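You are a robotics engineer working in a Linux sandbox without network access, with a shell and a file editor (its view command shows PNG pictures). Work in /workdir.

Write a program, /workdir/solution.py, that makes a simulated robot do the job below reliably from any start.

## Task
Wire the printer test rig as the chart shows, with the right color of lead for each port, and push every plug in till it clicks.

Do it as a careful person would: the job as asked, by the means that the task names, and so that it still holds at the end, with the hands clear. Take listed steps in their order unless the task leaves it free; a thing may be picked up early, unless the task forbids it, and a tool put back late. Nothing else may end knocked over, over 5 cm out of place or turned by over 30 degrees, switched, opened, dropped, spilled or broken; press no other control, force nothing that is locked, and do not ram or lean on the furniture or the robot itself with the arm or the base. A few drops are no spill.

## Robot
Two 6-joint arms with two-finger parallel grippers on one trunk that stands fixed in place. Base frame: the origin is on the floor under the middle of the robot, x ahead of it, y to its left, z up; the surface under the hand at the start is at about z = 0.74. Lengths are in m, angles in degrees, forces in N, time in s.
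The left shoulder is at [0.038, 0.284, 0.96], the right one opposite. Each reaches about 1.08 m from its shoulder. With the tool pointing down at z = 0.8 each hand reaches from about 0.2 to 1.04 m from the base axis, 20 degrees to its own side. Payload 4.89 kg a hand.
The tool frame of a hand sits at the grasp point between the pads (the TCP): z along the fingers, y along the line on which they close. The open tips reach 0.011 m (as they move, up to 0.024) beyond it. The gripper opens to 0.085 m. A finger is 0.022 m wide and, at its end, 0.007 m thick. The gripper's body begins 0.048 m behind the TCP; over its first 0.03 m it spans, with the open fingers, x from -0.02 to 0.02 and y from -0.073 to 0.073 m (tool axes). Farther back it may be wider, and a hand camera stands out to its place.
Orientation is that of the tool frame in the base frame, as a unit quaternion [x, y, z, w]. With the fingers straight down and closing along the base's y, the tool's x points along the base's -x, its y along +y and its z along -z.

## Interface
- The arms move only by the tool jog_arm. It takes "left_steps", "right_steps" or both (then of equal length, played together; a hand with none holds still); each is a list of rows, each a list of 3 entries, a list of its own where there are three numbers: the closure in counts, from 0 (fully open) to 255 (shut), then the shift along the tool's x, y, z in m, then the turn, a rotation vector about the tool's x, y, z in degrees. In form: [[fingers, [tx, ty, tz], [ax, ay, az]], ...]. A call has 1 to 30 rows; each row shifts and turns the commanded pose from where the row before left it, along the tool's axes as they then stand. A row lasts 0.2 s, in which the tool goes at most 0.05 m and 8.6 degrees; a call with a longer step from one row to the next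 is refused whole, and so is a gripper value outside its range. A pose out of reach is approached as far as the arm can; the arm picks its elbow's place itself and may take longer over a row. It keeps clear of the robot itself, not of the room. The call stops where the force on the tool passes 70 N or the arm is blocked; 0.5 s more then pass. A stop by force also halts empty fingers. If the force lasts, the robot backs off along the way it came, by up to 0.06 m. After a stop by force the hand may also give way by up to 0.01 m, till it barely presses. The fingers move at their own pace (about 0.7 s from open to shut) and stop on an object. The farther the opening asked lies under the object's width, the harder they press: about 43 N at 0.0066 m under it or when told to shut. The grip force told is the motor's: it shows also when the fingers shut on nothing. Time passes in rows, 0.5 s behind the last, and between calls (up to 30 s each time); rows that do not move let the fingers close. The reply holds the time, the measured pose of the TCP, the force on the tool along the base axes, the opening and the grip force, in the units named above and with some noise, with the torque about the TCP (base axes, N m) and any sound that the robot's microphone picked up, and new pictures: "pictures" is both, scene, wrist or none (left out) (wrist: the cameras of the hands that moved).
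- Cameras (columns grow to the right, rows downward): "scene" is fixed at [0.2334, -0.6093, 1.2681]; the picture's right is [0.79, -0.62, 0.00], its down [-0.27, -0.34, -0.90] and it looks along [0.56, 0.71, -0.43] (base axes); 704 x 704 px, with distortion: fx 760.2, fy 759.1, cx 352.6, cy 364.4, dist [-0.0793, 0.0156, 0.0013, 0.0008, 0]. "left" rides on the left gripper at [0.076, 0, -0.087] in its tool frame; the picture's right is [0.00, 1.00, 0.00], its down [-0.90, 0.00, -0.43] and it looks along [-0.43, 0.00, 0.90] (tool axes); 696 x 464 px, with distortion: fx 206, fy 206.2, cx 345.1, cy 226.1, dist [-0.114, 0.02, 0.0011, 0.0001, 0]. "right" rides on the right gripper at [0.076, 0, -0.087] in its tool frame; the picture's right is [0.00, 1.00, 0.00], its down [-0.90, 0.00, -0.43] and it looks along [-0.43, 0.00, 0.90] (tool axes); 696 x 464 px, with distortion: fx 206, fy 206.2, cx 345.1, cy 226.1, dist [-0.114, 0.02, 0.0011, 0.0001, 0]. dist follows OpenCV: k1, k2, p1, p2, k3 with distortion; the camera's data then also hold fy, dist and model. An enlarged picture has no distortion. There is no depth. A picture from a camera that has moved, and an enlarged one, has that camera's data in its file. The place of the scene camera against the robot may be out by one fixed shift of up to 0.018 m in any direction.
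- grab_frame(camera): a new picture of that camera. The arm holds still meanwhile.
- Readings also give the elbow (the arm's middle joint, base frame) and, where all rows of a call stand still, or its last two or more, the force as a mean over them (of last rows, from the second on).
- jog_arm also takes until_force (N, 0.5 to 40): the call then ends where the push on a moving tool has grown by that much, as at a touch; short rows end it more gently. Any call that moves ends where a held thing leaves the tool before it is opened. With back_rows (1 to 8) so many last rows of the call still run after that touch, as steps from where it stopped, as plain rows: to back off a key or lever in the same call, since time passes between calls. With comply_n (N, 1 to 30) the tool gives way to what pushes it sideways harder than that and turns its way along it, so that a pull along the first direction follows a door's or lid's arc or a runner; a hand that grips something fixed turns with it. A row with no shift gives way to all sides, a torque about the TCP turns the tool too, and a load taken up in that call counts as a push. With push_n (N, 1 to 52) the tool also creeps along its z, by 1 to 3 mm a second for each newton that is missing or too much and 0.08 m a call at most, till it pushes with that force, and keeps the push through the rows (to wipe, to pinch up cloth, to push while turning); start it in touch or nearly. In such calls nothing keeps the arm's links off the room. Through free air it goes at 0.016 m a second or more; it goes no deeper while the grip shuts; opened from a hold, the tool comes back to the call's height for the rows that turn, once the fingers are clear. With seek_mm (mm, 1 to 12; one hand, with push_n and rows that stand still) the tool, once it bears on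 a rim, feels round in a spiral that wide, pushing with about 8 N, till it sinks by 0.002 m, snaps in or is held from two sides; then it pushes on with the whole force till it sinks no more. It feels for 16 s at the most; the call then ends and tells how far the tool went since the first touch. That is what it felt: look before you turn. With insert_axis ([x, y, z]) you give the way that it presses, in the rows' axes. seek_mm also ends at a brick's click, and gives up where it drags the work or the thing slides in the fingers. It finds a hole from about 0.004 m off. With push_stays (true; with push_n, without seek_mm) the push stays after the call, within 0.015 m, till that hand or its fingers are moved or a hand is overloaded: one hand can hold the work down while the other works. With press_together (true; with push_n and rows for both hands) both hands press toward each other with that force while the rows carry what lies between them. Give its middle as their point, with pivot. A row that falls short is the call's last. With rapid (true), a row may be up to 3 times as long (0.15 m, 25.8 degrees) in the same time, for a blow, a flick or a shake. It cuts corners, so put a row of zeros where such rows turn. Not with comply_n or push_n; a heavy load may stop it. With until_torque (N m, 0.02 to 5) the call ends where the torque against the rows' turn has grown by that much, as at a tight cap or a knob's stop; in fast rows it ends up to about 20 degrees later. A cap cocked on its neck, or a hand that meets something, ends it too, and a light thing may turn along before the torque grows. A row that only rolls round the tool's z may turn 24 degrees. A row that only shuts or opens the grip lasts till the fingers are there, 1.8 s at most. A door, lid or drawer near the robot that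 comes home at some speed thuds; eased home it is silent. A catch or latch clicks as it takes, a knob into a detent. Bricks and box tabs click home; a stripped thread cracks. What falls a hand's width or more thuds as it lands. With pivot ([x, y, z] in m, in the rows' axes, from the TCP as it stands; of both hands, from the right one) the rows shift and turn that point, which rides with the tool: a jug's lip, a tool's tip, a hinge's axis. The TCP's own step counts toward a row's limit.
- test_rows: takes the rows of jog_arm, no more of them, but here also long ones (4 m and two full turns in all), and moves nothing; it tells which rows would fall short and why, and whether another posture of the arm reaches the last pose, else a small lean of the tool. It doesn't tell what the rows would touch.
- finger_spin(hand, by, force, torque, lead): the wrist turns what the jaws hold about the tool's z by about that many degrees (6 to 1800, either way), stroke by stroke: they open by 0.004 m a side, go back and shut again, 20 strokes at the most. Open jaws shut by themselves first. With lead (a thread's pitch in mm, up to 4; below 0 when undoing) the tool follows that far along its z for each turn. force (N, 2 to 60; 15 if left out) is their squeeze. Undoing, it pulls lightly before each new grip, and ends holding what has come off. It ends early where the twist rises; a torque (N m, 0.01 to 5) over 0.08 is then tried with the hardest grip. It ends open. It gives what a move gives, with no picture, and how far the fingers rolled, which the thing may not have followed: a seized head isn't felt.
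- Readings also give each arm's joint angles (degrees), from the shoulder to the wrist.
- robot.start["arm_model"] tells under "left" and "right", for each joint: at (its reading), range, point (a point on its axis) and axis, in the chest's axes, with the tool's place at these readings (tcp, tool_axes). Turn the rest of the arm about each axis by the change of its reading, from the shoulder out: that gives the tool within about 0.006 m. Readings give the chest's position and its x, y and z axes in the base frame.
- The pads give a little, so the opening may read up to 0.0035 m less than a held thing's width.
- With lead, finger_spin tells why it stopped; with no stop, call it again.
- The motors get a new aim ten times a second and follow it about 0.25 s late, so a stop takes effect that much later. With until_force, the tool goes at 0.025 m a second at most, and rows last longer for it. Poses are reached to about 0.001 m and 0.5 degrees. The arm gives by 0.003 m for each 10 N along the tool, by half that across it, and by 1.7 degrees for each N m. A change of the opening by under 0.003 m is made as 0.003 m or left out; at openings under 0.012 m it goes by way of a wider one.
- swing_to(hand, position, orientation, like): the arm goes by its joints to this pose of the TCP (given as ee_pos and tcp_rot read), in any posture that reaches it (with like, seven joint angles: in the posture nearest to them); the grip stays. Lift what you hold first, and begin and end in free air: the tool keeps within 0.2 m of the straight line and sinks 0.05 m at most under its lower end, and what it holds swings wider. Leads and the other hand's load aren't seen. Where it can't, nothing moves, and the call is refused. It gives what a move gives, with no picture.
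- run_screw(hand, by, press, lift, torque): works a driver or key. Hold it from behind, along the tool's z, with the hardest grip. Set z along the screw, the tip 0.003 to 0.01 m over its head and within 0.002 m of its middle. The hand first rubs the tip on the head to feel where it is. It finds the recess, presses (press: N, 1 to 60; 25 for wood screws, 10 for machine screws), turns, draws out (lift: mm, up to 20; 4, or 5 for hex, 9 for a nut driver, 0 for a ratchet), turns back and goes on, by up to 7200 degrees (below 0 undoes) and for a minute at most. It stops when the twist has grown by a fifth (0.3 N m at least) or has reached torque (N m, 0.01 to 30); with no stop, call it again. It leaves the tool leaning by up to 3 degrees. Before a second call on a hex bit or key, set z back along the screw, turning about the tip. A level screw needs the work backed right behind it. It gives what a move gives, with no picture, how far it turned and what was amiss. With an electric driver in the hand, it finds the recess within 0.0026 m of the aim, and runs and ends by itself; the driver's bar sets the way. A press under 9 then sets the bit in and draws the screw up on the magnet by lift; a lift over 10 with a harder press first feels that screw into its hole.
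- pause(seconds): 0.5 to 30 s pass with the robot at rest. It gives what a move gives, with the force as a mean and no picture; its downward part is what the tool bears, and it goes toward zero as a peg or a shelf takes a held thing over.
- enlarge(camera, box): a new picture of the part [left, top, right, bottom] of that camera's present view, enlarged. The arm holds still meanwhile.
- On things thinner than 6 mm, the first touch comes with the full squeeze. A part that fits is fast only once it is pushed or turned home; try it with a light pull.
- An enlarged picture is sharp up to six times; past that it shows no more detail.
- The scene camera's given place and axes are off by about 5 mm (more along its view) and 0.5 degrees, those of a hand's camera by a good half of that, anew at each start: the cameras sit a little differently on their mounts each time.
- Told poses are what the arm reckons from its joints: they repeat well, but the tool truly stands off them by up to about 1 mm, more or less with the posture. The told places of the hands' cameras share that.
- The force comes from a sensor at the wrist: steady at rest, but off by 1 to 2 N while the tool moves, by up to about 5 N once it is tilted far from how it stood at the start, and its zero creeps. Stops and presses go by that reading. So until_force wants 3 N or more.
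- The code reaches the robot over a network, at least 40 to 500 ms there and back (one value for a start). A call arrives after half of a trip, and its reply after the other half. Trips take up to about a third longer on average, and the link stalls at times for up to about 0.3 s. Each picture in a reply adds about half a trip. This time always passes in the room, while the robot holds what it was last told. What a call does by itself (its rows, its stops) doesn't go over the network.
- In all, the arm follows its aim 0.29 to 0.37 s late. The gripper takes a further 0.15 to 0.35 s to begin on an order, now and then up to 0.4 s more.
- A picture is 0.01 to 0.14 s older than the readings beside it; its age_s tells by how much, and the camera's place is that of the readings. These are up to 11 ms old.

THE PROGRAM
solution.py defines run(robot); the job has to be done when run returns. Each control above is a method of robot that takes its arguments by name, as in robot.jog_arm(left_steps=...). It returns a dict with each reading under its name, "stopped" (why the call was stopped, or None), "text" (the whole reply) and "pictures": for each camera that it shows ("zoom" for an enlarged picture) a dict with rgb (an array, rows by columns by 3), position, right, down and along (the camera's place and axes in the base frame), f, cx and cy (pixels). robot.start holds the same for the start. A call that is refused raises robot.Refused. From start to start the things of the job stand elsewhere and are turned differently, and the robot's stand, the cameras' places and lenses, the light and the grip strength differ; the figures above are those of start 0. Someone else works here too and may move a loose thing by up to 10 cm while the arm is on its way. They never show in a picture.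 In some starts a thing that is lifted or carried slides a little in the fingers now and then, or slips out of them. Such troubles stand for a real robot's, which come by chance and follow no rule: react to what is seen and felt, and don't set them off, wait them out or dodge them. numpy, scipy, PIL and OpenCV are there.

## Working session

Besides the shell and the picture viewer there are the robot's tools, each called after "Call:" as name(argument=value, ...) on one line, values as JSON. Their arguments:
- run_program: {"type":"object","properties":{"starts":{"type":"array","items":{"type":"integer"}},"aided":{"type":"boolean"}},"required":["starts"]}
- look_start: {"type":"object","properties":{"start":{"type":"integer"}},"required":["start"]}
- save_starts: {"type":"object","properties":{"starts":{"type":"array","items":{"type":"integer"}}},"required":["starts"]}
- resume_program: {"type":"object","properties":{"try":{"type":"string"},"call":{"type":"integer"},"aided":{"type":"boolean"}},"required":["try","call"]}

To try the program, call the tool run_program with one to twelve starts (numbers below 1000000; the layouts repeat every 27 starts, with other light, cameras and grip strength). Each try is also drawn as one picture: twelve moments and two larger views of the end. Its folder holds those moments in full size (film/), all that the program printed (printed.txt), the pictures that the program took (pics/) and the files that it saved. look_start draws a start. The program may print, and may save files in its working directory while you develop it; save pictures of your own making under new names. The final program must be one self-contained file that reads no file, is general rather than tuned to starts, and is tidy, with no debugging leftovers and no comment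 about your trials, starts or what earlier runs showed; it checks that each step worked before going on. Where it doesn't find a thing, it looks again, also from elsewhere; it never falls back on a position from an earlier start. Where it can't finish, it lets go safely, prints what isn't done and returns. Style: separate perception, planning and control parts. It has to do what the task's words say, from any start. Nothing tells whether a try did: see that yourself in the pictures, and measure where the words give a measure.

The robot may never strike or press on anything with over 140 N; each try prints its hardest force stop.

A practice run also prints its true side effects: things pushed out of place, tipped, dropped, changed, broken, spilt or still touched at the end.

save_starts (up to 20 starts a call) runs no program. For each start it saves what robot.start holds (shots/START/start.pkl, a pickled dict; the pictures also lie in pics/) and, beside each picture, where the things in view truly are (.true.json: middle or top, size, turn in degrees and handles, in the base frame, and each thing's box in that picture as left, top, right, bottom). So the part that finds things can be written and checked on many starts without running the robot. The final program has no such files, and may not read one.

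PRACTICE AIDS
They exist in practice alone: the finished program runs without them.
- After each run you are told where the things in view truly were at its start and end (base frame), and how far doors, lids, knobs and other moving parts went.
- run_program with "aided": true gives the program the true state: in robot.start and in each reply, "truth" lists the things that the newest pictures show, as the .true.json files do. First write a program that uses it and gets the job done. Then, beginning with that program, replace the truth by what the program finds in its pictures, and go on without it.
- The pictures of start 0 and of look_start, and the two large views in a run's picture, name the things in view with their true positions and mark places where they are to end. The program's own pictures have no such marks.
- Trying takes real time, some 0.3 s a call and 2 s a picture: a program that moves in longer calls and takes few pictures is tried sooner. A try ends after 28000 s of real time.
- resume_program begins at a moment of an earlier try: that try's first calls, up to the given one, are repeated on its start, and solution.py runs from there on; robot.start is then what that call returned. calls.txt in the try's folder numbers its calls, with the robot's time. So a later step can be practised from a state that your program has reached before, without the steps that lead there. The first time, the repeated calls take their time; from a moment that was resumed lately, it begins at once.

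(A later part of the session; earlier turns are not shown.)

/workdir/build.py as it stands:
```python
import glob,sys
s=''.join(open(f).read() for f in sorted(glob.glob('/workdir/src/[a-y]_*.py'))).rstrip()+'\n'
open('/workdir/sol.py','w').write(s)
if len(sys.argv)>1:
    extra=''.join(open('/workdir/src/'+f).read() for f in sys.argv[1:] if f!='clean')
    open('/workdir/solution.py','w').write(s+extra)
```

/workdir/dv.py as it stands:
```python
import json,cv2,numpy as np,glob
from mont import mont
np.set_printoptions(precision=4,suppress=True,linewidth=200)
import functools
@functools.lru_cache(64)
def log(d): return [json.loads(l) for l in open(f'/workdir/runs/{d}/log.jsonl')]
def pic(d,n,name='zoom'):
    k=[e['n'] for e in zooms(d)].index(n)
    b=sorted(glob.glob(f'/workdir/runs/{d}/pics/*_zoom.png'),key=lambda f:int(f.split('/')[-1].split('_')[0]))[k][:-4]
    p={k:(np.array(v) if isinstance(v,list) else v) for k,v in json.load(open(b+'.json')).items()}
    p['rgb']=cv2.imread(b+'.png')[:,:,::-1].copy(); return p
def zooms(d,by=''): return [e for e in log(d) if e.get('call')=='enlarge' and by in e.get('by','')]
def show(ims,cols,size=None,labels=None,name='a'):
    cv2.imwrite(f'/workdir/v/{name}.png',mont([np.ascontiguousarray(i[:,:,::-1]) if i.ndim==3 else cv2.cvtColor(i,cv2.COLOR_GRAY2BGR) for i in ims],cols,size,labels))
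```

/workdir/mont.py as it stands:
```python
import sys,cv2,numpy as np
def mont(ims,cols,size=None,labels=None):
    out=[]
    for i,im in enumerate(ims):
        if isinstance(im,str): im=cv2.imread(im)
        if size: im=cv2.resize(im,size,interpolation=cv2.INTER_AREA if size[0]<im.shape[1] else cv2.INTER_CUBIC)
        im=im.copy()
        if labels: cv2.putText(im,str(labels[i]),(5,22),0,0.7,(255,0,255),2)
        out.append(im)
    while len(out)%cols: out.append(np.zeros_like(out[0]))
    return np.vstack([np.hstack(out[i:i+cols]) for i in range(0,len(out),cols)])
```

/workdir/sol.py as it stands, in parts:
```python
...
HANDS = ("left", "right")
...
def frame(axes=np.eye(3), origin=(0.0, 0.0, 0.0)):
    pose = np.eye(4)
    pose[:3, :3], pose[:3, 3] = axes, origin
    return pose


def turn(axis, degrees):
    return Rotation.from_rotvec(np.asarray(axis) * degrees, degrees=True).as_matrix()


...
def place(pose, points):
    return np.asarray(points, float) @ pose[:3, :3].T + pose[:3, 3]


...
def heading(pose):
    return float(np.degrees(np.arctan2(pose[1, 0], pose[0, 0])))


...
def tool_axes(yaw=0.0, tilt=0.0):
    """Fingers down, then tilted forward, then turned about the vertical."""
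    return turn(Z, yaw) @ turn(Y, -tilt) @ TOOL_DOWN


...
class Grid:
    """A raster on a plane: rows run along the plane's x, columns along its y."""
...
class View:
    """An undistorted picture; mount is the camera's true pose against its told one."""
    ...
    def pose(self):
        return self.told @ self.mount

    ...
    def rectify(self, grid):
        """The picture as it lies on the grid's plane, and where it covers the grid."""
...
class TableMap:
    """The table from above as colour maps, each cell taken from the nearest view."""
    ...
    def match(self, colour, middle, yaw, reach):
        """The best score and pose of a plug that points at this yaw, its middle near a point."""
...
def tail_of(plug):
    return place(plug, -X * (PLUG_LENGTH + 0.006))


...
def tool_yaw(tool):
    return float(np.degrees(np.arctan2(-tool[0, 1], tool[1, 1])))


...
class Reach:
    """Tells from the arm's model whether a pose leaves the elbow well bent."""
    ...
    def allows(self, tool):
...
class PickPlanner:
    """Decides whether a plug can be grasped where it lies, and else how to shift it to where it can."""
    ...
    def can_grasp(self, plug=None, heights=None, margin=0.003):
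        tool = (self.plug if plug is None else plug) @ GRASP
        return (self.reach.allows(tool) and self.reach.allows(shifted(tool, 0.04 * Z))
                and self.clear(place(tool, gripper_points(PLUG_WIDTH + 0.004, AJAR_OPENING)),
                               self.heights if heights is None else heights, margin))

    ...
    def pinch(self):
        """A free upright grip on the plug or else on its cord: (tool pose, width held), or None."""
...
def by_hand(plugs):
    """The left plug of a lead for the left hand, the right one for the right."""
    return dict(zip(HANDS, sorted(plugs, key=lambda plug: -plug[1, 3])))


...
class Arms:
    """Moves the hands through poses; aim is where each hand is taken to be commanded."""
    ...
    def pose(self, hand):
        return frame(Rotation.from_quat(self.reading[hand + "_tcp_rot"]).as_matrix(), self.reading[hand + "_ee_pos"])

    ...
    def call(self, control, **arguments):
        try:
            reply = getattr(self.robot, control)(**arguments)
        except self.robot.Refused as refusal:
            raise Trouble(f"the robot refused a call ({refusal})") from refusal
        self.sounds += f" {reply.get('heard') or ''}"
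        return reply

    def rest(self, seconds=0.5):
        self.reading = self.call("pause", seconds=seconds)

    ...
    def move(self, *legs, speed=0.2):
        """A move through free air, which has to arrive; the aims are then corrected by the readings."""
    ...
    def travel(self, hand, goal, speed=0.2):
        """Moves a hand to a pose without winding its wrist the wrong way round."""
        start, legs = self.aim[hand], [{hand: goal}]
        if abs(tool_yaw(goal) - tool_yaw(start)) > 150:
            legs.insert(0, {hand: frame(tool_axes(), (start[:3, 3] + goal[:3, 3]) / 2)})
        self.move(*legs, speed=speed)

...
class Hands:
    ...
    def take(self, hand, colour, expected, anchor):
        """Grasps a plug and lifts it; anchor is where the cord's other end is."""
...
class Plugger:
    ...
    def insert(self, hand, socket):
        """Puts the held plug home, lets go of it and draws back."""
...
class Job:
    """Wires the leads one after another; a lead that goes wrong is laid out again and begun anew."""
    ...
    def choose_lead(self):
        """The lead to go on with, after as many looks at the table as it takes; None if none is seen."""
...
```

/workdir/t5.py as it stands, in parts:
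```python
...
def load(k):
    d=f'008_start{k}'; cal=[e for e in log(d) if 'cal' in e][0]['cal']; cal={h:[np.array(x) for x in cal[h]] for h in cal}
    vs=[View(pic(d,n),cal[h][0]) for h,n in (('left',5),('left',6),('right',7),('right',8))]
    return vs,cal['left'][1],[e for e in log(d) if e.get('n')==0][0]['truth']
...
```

Call:
run_program(starts=[0,2,4,9], aided=true)

```text
start 0: the program ran to its end; ended at 398 s after 249 calls; force stops 0; side effects: none; picture: runs/014_start0/film.png
truly, at the start (base frame, m): motor lead middle [0.734, -0.03, 0.743]; motor plug middle [0.733, 0.193, 0.746], turned 1.0 degrees; motor plug middle [0.738, -0.254, 0.746], turned -177.0 degrees; motor lead middle [0.785, -0.058, 0.743]; motor plug middle [0.772, 0.164, 0.746], turned 3.0 degrees; motor plug middle [0.814, -0.279, 0.746], turned -174.0 degrees; motor lead middle [0.672, 0.035, 0.743]; motor plug middle [0.67, 0.258, 0.746], turned 0.0 degrees; motor plug middle [0.673, -0.189, 0.746], turned -180.0 degrees; motor lead middle [0.817, -0.008, 0.743]; motor plug middle [0.806, 0.214, 0.746], turned 5.0 degrees; motor plug middle [0.779, -0.224, 0.746], turned 156.0 degrees; motor lead middle [0.747, 0.041, 0.743]; motor plug middle [0.747, 0.264, 0.746], turned 0.0 degrees; motor plug middle [0.747, -0.183, 0.746], turned -179.0 degrees; servo middle [0.762, -0.36, 0.749], turned -84.0 degrees
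truly, at the end (base frame, m): motor lead middle [0.931, 0.131, 0.909]; motor plug middle [0.877, 0.17, 0.817], turned 90.0 degrees; motor plug middle [0.894, 0.104, 0.799], turned 90.0 degrees; motor lead middle [0.926, 0.151, 0.91]; motor plug middle [0.877, 0.235, 0.817], turned 90.0 degrees; motor plug middle [0.894, 0.072, 0.799], turned 91.0 degrees; motor lead middle [0.918, -0.091, 0.9]; motor plug middle [0.894, 0.039, 0.8], turned 90.0 degrees; motor plug middle [0.877, -0.22, 0.817], turned 90.0 degrees; motor lead middle [0.918, -0.071, 0.913]; motor plug middle [0.894, 0.008, 0.799], turned 90.0 degrees; motor plug middle [0.877, -0.155, 0.817], turned 90.0 degrees; motor lead middle [0.923, -0.057, 0.914]; motor plug middle [0.894, -0.024, 0.8], turned 90.0 degrees; motor plug middle [0.877, -0.09, 0.817], turned 90.0 degrees; knurled nut middle [0.79, 0.38, 0.747], turned -90.0 degrees
[]

start 2: the program ran to its end; ended at 1172 s after 704 calls; force stops 0; side effects: none; picture: runs/014_start2/film.png
truly, at the start (base frame, m): motor lead middle [0.652, -0.073, 0.744]; motor plug middle [0.686, 0.143, 0.746], turned -17.0 degrees; motor plug middle [0.677, -0.292, 0.746], turned -167.0 degrees; motor lead middle [0.731, -0.046, 0.743]; motor plug middle [0.731, 0.177, 0.746], turned 0.0 degrees; motor plug middle [0.731, -0.27, 0.746], turned 180.0 degrees; motor lead middle [0.634, -0.078, 0.743]; motor plug middle [0.629, 0.145, 0.746], turned 1.0 degrees; motor plug middle [0.64, -0.301, 0.746], turned -179.0 degrees; motor lead middle [0.762, -0.01, 0.743]; motor plug middle [0.762, 0.213, 0.746], turned 0.0 degrees; motor plug middle [0.762, -0.234, 0.746], turned 180.0 degrees; motor lead middle [0.685, -0.012,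 0.743]; motor plug middle [0.669, 0.21, 0.746], turned 1.0 degrees; motor plug middle [0.694, -0.235, 0.746], turned 180.0 degrees; servo middle [0.712, -0.41, 0.749], turned -84.0 degrees
truly, at the end (base frame, m): motor lead middle [0.848, 0.077, 0.922]; motor plug middle [0.827, 0.12, 0.817], turned 90.0 degrees; motor plug middle [0.844, 0.054, 0.799], turned 90.0 degrees; motor lead middle [0.876, 0.102, 0.909]; motor plug middle [0.827, 0.185, 0.817], turned 90.0 degrees; motor plug middle [0.844, 0.022, 0.8], turned 90.0 degrees; motor lead middle [0.869, -0.14, 0.899]; motor plug middle [0.844, -0.01, 0.799], turned 90.0 degrees; motor plug middle [0.827, -0.27, 0.817], turned 90.0 degrees; motor lead middle [0.668, -0.065, 0.746]; motor plug middle [0.741, -0.239, 0.748], turned -3.0 degrees; motor plug middle [0.76, 0.081, 0.748], turned 130.0 degrees; motor lead middle [0.861, -0.103, 0.919]; motor plug middle [0.844, -0.074, 0.799], turned 90.0 degrees; motor plug middle [0.827, -0.14, 0.817], turned 90.0 degrees; servo middle [0.712, -0.41, 0.749], turned -84.0 degrees
truly, parts that move: mailer left inner wall turns from 90 (shut) to 0 (open) degrees: -0 at the start, -0 to -0 on the way, -0 at the end
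With the green lead, there is no room to take the green plug.
With the green lead, there is no room to take the green plug.
With the green lead, there is no room to take the green plug.
With the green lead, the green plug could not be grasped.
With the green lead, the green plug could not be grasped.
With the green lead, the green plug could not be grasped.
With the green lead, the green plug could not be grasped.
With the green lead, the green plug could not be grasped.
With the green lead, the green plug could not be grasped.
With the green lead, the green plug could not be grasped.
With the green lead, the green plug could not be grasped.
['green']

start 4: the program ran to its end; ended at 469 s after 271 calls; force stops 0; side effects: none; picture: runs/014_start4/film.png
truly, at the start (base frame, m): motor lead middle [0.707, 0.047, 0.743]; motor plug middle [0.676, 0.262, 0.746], turned -8.0 degrees; motor plug middle [0.751, -0.168, 0.746], turned 179.0 degrees; motor lead middle [0.709, 0.054, 0.744]; motor plug middle [0.741, 0.274, 0.746], turned -7.0 degrees; motor plug middle [0.689, -0.168, 0.746], turned 179.0 degrees; motor lead middle [0.657, 0.132, 0.743]; motor plug middle [0.662, 0.355, 0.746], turned -2.0 degrees; motor plug middle [0.651, -0.092, 0.746], turned 179.0 degrees; motor lead middle [0.762, 0.121, 0.743]; motor plug middle [0.762, 0.344, 0.746], turned 0.0 degrees; motor plug middle [0.761, -0.103, 0.746], turned -180.0 degrees; motor lead middle [0.7, 0.211, 0.743]; motor plug middle [0.697, 0.434, 0.746], turned 2.0 degrees; motor plug middle [0.689, -0.011, 0.746], turned -178.0 degrees; servo middle [0.712, -0.26, 0.749], turned -84.0 degrees
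truly, at the end (base frame, m): motor lead middle [0.849, 0.226, 0.922]; motor plug middle [0.827, 0.27, 0.817], turned 90.0 degrees; motor plug middle [0.844, 0.204, 0.799], turned 90.0 degrees; motor lead middle [0.88, 0.251, 0.907]; motor plug middle [0.827, 0.335, 0.818], turned 90.0 degrees; motor plug middle [0.844, 0.172, 0.799], turned 91.0 degrees; motor lead middle [0.868, 0.011, 0.899]; motor plug middle [0.844, 0.14, 0.8], turned 90.0 degrees; motor plug middle [0.827, -0.12, 0.817], turned 91.0 degrees; motor lead middle [0.867, 0.029, 0.914]; motor plug middle [0.844, 0.108, 0.799], turned 89.0 degrees; motor plug middle [0.827, -0.055, 0.817], turned 90.0 degrees; motor lead middle [0.871, 0.043, 0.915]; motor plug middle [0.844, 0.076, 0.8], turned 90.0 degrees; motor plug middle [0.827, 0.01, 0.817], turned 90.0 degrees; servo middle [0.712, -0.26, 0.749], turned -84.0 degrees
With the green lead, there is no room to take the green plug.
[]

start 9: the program ran to its end; ended at 1030 s after 723 calls; force stops 0; side effects: none; picture: runs/014_start9/film.png
truly, at the start (base frame, m): motor lead middle [0.719, 0.033, 0.743]; motor plug middle [0.727, 0.256, 0.746], turned -2.0 degrees; motor plug middle [0.71, -0.191, 0.746], turned 178.0 degrees; motor lead middle [0.793, 0.028, 0.743]; motor plug middle [0.782, 0.251, 0.746], turned 3.0 degrees; motor plug middle [0.806, -0.195, 0.746], turned -174.0 degrees; motor lead middle [0.682, 0.004, 0.743]; motor plug middle [0.686, 0.228, 0.746], turned -1.0 degrees; motor plug middle [0.677, -0.219, 0.746], turned 179.0 degrees; motor lead middle [0.812, 0.09, 0.743]; motor plug middle [0.812, 0.313, 0.746], turned 0.0 degrees; motor plug middle [0.812, -0.134, 0.746], turned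 -180.0 degrees; motor lead middle [0.743, 0.118, 0.743]; motor plug middle [0.738, 0.341, 0.746], turned 1.0 degrees; motor plug middle [0.748, -0.106, 0.746], turned -179.0 degrees; knurled nut middle [0.79, 0.43, 0.747], turned -90.0 degrees
truly, at the end (base frame, m): motor lead middle [0.934, 0.182, 0.907]; motor plug middle [0.878, 0.22, 0.818], turned 89.0 degrees; motor plug middle [0.894, 0.154, 0.8], turned 90.0 degrees; motor lead middle [0.913, 0.2, 0.916]; motor plug middle [0.877, 0.285, 0.817], turned 89.0 degrees; motor plug middle [0.894, 0.122, 0.8], turned 89.0 degrees; motor lead middle [0.907, -0.036, 0.904]; motor plug middle [0.894, 0.09, 0.799], turned 90.0 degrees; motor plug middle [0.877, -0.17, 0.817], turned 90.0 degrees; motor lead middle [0.815, 0.16, 0.746]; motor plug middle [0.809, 0.372, 0.748], turned 175.0 degrees; motor plug middle [0.714, 0.012, 0.748], turned -86.0 degrees; motor lead middle [0.935, -0.008, 0.906]; motor plug middle [0.894, 0.026, 0.799], turned 90.0 degrees; motor plug middle [0.877, -0.04, 0.817], turned 90.0 degrees; mailer left inner wall middle [0.79, -0.434, 0.741], turned to -0.0 degrees (shut 90.0, open 0.0)
truly, parts that move: mailer left inner wall turns from 90 (shut) to 0 (open) degrees: -0 at the start, -0 to -0 on the way, -0 at the end
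With the yellow lead, a move was cut short (stopped in row 6 (right hand): the held thing left the tool; the commanded pose is now the measured one).
While putting back the yellow lead, a plug slipped from the right hand.
With the green lead, there is no room to take the green plug.
With the green lead, the green plug could not be grasped.
With the green lead, the green plug could not be grasped.
With the green lead, the green plug could not be grasped.
With the green lead, the green plug could not be grasped.
With the green lead, the green plug could not be grasped.
With the green lead, the green plug could not be grasped.
With the green lead, a hand did not get where it was sent.
With the green lead, the green plug could not be grasped.
With the green lead, the green plug could not be grasped.
With the green lead, the green plug could not be grasped.
['green']
```

```bash
cd /workdir; cat > ev.py <<'EOF'
from dv import *
import sys
def hd(p): p=np.array(p); return f"({p[0,3]:.3f},{p[1,3]:.3f},{np.degrees(np.arctan2(p[1,0],p[0,0])):.0f})"
def ev(d,a=0,b=1e9):
    n=0
    for e in log(d):
        n=e.get('n',n)
        if not a<=n<=b: continue
        if e.get('enter') in('wire','take_either','undo'): print(f"\n#{n} {e['enter'].upper()} {e['a'][0]}",end=' ')
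        if e.get('enter') in('shift_plug','hoist','unplug','press_again','lay_down'): print(f"{e['enter']}#{n}",end=' ')
        if e.get('fn')=='close': print(f"{e['hand'][0]}#{n}{hd(e['out'])}",end=' ')
        if e.get('fn')=='DROP': print('DROP',end=' ')
        if e.get('leave') in('close_on','rub_in','push_home'): print({'close_on':'c','rub_in':'r','push_home':'p'}[e['leave']]+('+' if e.get('out') in(True,1.0) else '-'),end=' ')
        if e.get('leave') in('wire','take_either','undo') and 'trouble' in e: print('!!',e['trouble'][:70],end=' ')
    print()
if __name__=='__main__':
    ev(sys.argv[1],*map(int,sys.argv[2:]))
EOF
python ev.py 014_start2 0 420; python ev.py 014_start9 0 420;  python ev.py 014_start4;python ev.py 014_start0
```

```text
#30 WIRE red l#33(0.731,0.188,88) c+ r#40(0.731,-0.298,-93) c+ r+ p+ r+ p+ 
#69 WIRE blue l#72(0.688,0.154,73) shift_plug#72 c+ l#82(0.701,0.156,85) c+ r#89(0.682,-0.317,-72) shift_plug#89 c+ r#99(0.691,-0.322,-82) c+ r+ p+ r+ p+ 
#128 WIRE yellow l#131(0.628,0.156,92) c+ r#138(0.642,-0.330,-88) c+ r+ p+ r+ p+ 
#167 WIRE white l#170(0.668,0.221,90) c+ r#177(0.695,-0.260,-95) c+ r+ p+ r+ p+ 
#206 WIRE green l#209(0.762,0.224,88) shift_plug#209 c+ l#219(0.738,0.210,90) c+ r#226(0.762,-0.275,-95) shift_plug#226 !! there is no room to take the green plug 
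#226 UNDO green lay_down#228 hoist#229 
#246 TAKE_EITHER green l#250(0.755,-0.100,95) shift_plug#250 !! there is no room to take the green plug 
#250 UNDO green 
#260 TAKE_EITHER green l#264(0.755,-0.100,95) shift_plug#264 !! there is no room to take the green plug 
#264 UNDO green 
#274 TAKE_EITHER green r#278(0.753,0.220,90) shift_plug#278 c+ r#288(0.747,0.220,84) c+ 
#292 UNDO green lay_down#294 hoist#295 
#313 TAKE_EITHER green r#317(0.752,-0.242,-22) shift_plug#317 c- r#325(0.752,-0.242,-22) shift_plug#325 c- r#333(0.753,-0.242,-22) shift_plug#333 c- r#341(0.752,-0.241,-22) shift_plug#341 c- r#349(0.752,-0.242,-24) shift_plug#349 c- !! the green plug could not be grasped 
#354 UNDO green 
#363 TAKE_EITHER green l#367(0.771,0.076,-20) shift_plug#367 c- l#375(0.771,0.077,-17) shift_plug#375 c- l#383(0.771,0.078,-14) shift_plug#383 c- l#391(0.772,0.078,-11) shift_plug#391 c- l#399(0.772,0.078,-9) shift_plug#399 c- !! the green plug could not be grasped 
#404 UNDO green 
#413 WIRE green l#416(0.772,0.078,-8) shift_plug#416 

#30 WIRE white l#33(0.737,0.352,90) c+ r#40(0.748,-0.130,-90) c+ r+ p+ r+ p+ 
#69 WIRE blue l#72(0.727,0.267,87) c+ r#79(0.709,-0.221,-93) c+ r+ p+ r+ p+ 
#108 WIRE yellow l#111(0.685,0.239,88) c+ r#118(0.676,-0.264,-93) c+ !! a move was cut short (stopped in row 6 (right hand): the held thing le 
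#122 UNDO yellow !! a plug slipped from the right hand 
#122 UNDO yellow lay_down#124 hoist#125 
#142 WIRE red l#145(0.780,0.263,93) c+ r#152(0.807,-0.224,-87) shift_plug#152 c+ r#162(0.789,-0.224,-90) c+ r+ p+ r+ p+ 
#191 WIRE yellow r#194(0.693,-0.124,-123) c+ l#201(0.741,0.322,95) c+ r+ p+ r+ p+ 
#230 WIRE green l#233(0.811,0.325,88) shift_plug#233 c+ l#243(0.787,0.310,88) c+ r#250(0.812,-0.173,-95) shift_plug#250 !! there is no room to take the green plug 
#250 UNDO green lay_down#252 hoist#253 
#270 TAKE_EITHER green l#274(0.805,0.021,95) shift_plug#274 c- l#282(0.701,0.022,158) shift_plug#282 c- l#290(0.702,0.020,160) shift_plug#290 c- l#298(0.701,0.020,160) shift_plug#298 c- l#306(0.701,0.019,162) shift_plug#306 c- !! the green plug could not be grasped 
#311 UNDO green 
#320 TAKE_EITHER green l#324(0.701,0.018,163) shift_plug#324 c- l#332(0.700,0.017,165) shift_plug#332 c- l#340(0.700,0.015,166) shift_plug#340 c- l#348(0.699,0.014,168) shift_plug#348 c- l#356(0.700,0.012,169) shift_plug#356 c- !! the green plug could not be grasped 
#361 UNDO green 
#370 WIRE green r#373(0.701,0.010,171) shift_plug#373 c- r#381(0.701,0.011,171) shift_plug#381 c- r#389(0.701,0.012,169) shift_plug#389 c- r#397(0.702,0.014,169) shift_plug#397 c- r#405(0.701,0.014,169) shift_plug#405 c- !! the green plug could not be grasped 
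#410 UNDO green 
#419 WIRE green 

#30 WIRE yellow l#33(0.665,0.367,87) c+ r#40(0.650,-0.120,-93) c+ r+ p+ r+ p+ 
#69 WIRE red l#72(0.744,0.286,82) shift_plug#72 c+ l#82(0.739,0.255,82) c+ r#89(0.684,-0.229,-95) c+ r+ p+ r+ p+ 
#118 WIRE blue l#121(0.679,0.274,82) c+ r#128(0.757,-0.193,-85) shift_plug#128 c+ r#138(0.750,-0.193,-78) c+ r+ p+ r+ p+ 
#167 WIRE white l#170(0.698,0.446,90) c+ r#177(0.685,-0.040,-96) c+ r+ p+ r+ p+ 
#206 WIRE green l#209(0.764,0.356,88) shift_plug#209 !! there is no room to take the green plug 
#209 UNDO green 
#218 WIRE green r#221(0.760,-0.113,-90) shift_plug#221 c+ r#231(0.741,-0.099,-93) c+ l#238(0.763,0.388,92) shift_plug#238 c+ l#248(0.741,0.388,88) c+ r+ p+ r+ p+ 

#30 WIRE yellow l#33(0.670,0.270,90) c+ r#40(0.672,-0.217,-92) c+ r+ p+ r+ p+ 
#69 WIRE blue l#72(0.733,0.205,90) shift_plug#72 c+ l#82(0.715,0.190,93) c+ r#89(0.738,-0.296,-90) c+ r+ p+ r+ p+ 
#118 WIRE white l#121(0.748,0.275,88) c+ r#128(0.746,-0.211,-92) c+ r+ p+ r+ p+ 
#157 WIRE green l#160(0.806,0.225,93) shift_plug#160 c+ l#170(0.732,0.211,104) c+ r#177(0.774,-0.240,-114) c+ r+ p+ r+ p+ 
#206 WIRE red l#209(0.772,0.176,92) c+ r#216(0.820,-0.306,-79) shift_plug#216 c+ r#226(0.789,-0.307,-88) c+ r+ p+ r+ p+ 
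```

```bash
cd /workdir; cat > rb.py <<'EOF'
from dv import *
import pickle,importlib,sol
from sol import *
from t5 import paint
def state(d):
    c=[e['out'] for e in log(d) if e.get('fn')=='calibrate'][-2:]
    mount={h:np.array(x[0]) for h,x in zip(HANDS,c)}; rigs={h:np.array(x[1]) for h,x in zip(HANDS,c)}
    rig=frame(rigs['left'][:3,:3],(rigs['left'][:3,3]+rigs['right'][:3,3])/2)
    k=int(d.split('start')[1])
    st=pickle.load(open(f'/workdir/shots/{k if k<29 else k%27}/start.pkl','rb'))
    return mount,rig,{h:Reach(st,h) for h in HANDS}
def close(d,n):
    mount,rig,reach=state(d); e=[e for e in zooms(d) if e['n']==n][0]; h=e['args']['camera']
    r=[x for x in log(d) if x.get('n')==n-1 and 'time' in x][0]
    yaw=tool_yaw(frame(Rotation.from_quat(r[h+'_tcp_rot']).as_matrix()))
    p=pic(d,n); v=View(p,mount[h]); cam=np.array([*p['position'][:2],rig[2,3]+0.228])
    grid=Grid(frame(turn(Z,yaw),cam-0.22*Z),(-0.1,0.11),(-0.13,0.13),0.0006)
    return TableMap([v],grid,rig),v,reach[h]
EOF
tail -12 t5.py | head -5; python - <<'EOF'
import sys; sys.path.insert(0,'/workdir')
from rb import *
ims=[]
for d,n in (('014_start2',226),('014_start9',250),('014_start4',209),('014_start2',250),('014_start2',317),('014_start9',274),('014_start9',282),('014_start2',367)):
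    t,v,reach=close(d,n)
    pl=t.plugs['green'][0]; P=PickPlanner(t,'green',pl,reach)
    pin=P.pinch()
    print(d,n,pl[:3,3],heading(pl),P.can_grasp(),pin and pin[0][:3,3],t.match('green',place(pl,-X*0.012),heading(pl),0.003)[0])
    im=v.rectify(t.grid)[0].copy(); h=cv2.applyColorMap((P.heights*10000).clip(0,255).astype(np.uint8),cv2.COLORMAP_JET)[:,:,::-1]
    ims+=[im,cv2.addWeighted(im,0.6,np.ascontiguousarray(h),0.4,0)]
show(ims,4,(434,351))
EOF
```

```text
    g=Grid(frame(origin=(rig[0,3],0,0.746)),(-0.31,-0.04),(-0.52,0.56),0.001)
    t=time.time(); m=TableMap(vs,g,rig); t=time.time()-t; ims.append(paint(m.maps))
    TP=[t_ for t_ in T if t_['name']=='motor plug']; o=[]
    for c in COLOURS:
        o.append(c[0]+str(len(m.plugs[c]))+'U'*int(m.uncovered(c)))
014_start2 226 [ 0.7623 -0.2752  0.746 ] -94.50000000000001 False None 0.9323750138282776
014_start9 250 [ 0.8116 -0.1728  0.7457] -94.50000000000001 False None 0.9350873827934265
014_start4 209 [0.7637 0.3562 0.7471] 88.49999999999999 False None 0.9355337619781494
014_start2 250 [ 0.7551 -0.0998  0.746 ] 94.49999999999997 False [ 0.7561 -0.1118  0.7661] 0.7316995859146118
014_start2 317 [ 0.7524 -0.2416  0.746 ] -21.0 False [ 0.7412 -0.2373  0.7661] 0.7404409050941467
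014_start9 274 [0.8054 0.0214 0.7457] 94.49999999999997 False [0.8063 0.0094 0.7657] 0.9140329360961914
014_start9 282 [0.7009 0.0221 0.7457] 157.5 False [0.712  0.0175 0.7657] 0.7717675566673279
014_start2 367 [0.7707 0.0757 0.746 ] -19.5 False [0.7594 0.0797 0.7661] 0.7281779050827026
```

View /workdir/v/a.png

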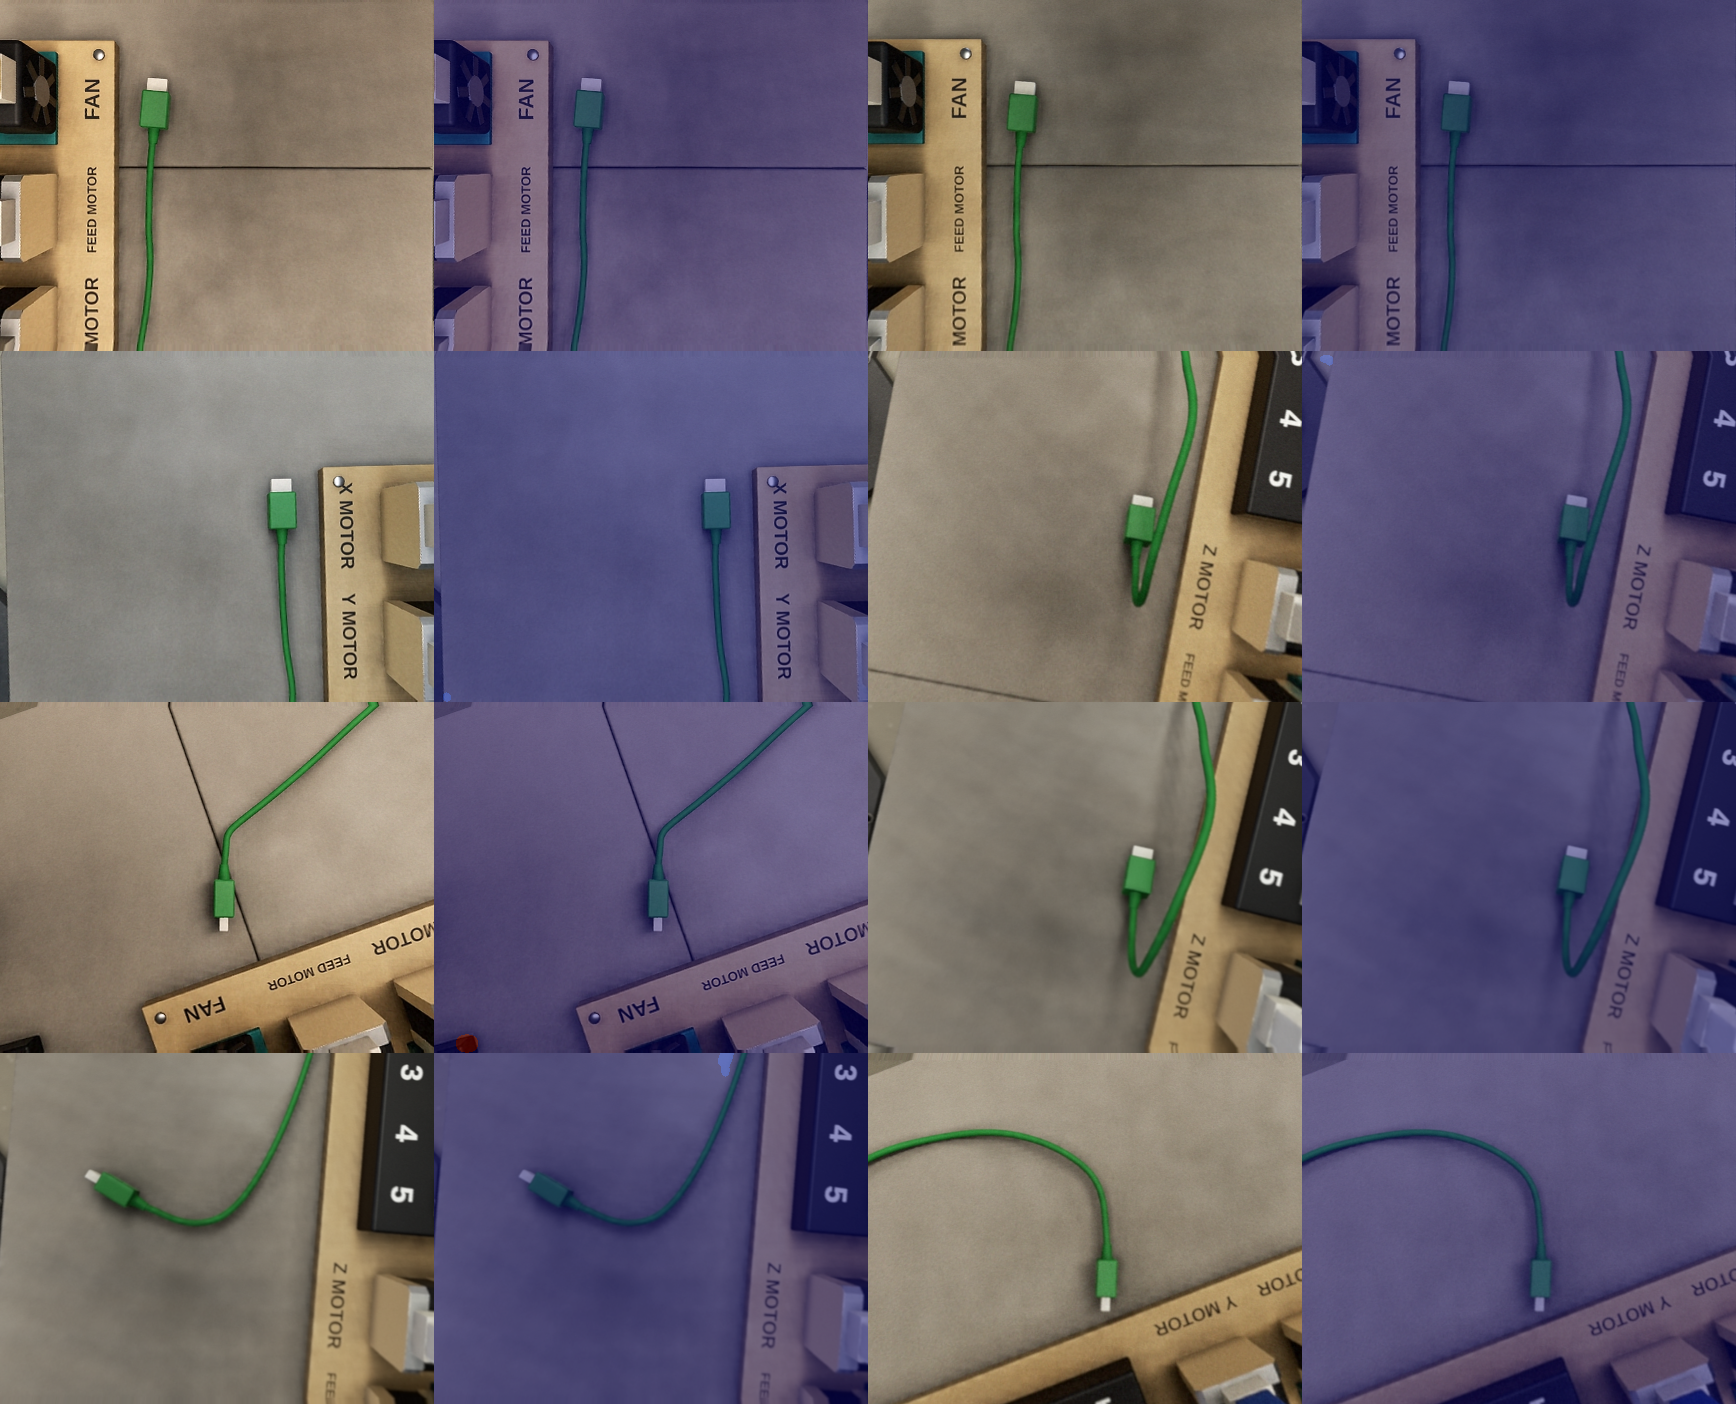

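```bash
cd /workdir; cat > src/z_hang.py <<'EOF'

def _shot(job,tag):
    r=job.arms.call('grab_frame',camera='scene')
    cv2.imwrite(f'h_{tag}.png',r['pictures']['scene']['rgb'][:,:,::-1])
    print(tag,job.arms.pose('left')[:3,3].round(3),[t['centre'] for t in r.get('truth',[]) if t['name']=='motor plug' and t['centre'][2]>0.75])
def _run(robot):
    job=Job(Arms(robot)); c=job.choose_lead(); p=by_hand(job.table.plugs[c])
    job.hands.take('left',c,p['left'],tail_of(p['right']))
    job.arms.travel('right',frame(tool_axes(),(0.45,-0.45,0.95)))
    R=job.rig
    for i,(tilt,z,y) in enumerate(((0,0.33,0.1),(0,0.38,0.1),(0,0.43,0.1),(45,0.43,0.15),(45,0.48,0.15),(45,0.40,0.15))):
        g=R@frame(tool_axes(-90,tilt),(-0.2,y,z))
        print(job.hands.reach['left'].allows(g),end=' ')
        try: job.arms.move({'left':g},speed=0.12)
        except Trouble as t: print(t)
        job.arms.rest(1.5); _shot(job,i)
EOF
python build.py z_dev.py z_hang.py
```

```text
(no output)
```

Call:
run_program(starts=[0], aided=true)

```text
start 0: the program ran to its end; ended at 67 s after 56 calls; force stops 0; side effects: rig yellow lead a is still touched; picture: runs/015_start0/film.png
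truly, at the start (base frame, m): motor lead middle [0.734, -0.03, 0.743]; motor plug middle [0.733, 0.193, 0.746], turned 1.0 degrees; motor plug middle [0.738, -0.254, 0.746], turned -177.0 degrees; motor lead middle [0.785, -0.058, 0.743]; motor plug middle [0.772, 0.164, 0.746], turned 3.0 degrees; motor plug middle [0.814, -0.279, 0.746], turned -174.0 degrees; motor lead middle [0.672, 0.035, 0.743]; motor plug middle [0.67, 0.258, 0.746], turned 0.0 degrees; motor plug middle [0.673, -0.189, 0.746], turned -180.0 degrees; motor lead middle [0.817, -0.008, 0.743]; motor plug middle [0.806, 0.214, 0.746], turned 5.0 degrees; motor plug middle [0.779, -0.224, 0.746], turned 156.0 degrees; motor lead middle [0.747, 0.041, 0.743]; motor plug middle [0.747, 0.264, 0.746], turned 0.0 degrees; motor plug middle [0.747, -0.183, 0.746], turned -179.0 degrees; servo middle [0.762, -0.36, 0.749], turned -84.0 degrees
truly, at the end (base frame, m): motor lead middle [0.734, -0.03, 0.743]; motor plug middle [0.733, 0.193, 0.746], turned 1.0 degrees; motor plug middle [0.738, -0.254, 0.746], turned -177.0 degrees; motor lead middle [0.785, -0.058, 0.743]; motor plug middle [0.772, 0.164, 0.746], turned 3.0 degrees; motor plug middle [0.814, -0.279, 0.746], turned -174.0 degrees; motor lead middle [0.694, 0.131, 0.987]; motor plug middle [0.694, 0.17, 1.129], turned 0.0 degrees; motor plug middle [0.695, 0.116, 0.765], turned -177.0 degrees; motor lead middle [0.817, -0.008, 0.743]; motor plug middle [0.806, 0.214, 0.746], turned 5.0 degrees; motor plug middle [0.779, -0.224, 0.746], turned 156.0 degrees; motor lead middle [0.747, 0.041, 0.743]; motor plug middle [0.747, 0.264, 0.746], turned 0.0 degrees; motor plug middle [0.747, -0.183, 0.746], turned -179.0 degrees; mailer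 left front ear middle [0.711, -0.558, 0.741], turned to -0.0 degrees (shut 90.0, open 0.0)
truly, parts that move: mailer left front ear turns from 90 (shut) to 0 (open) degrees: -0 at the start, -0 to -0 on the way, -0 at the end
True 0 [0.694 0.14  1.069] [[0.694, 0.133, 1.047]]
True 1 [0.694 0.14  1.12 ] [[0.694, 0.134, 1.098], [0.691, -0.022, 0.759]]
True 2 [0.694 0.14  1.17 ] [[0.694, 0.134, 1.148], [0.696, 0.029, 0.772]]
True 3 [0.694 0.19  1.171] [[0.694, 0.17, 1.159], [0.698, 0.07, 0.804]]
True 4 [0.694 0.19  1.22 ] [[0.693, 0.17, 1.208], [0.692, 0.146, 0.844]]
True 5 [0.694 0.19  1.14 ] [[0.694, 0.17, 1.129], [0.694, 0.128, 0.764]]
```

```bash
cd /workdir; python - <<'EOF'
from dv import *
ims=[cv2.imread(f'runs/015_start0/h_{i}.png')[:620,200:560,::-1] for i in range(6)]
show(ims,6,(290,500))
EOF
```

```text
(no output)
```

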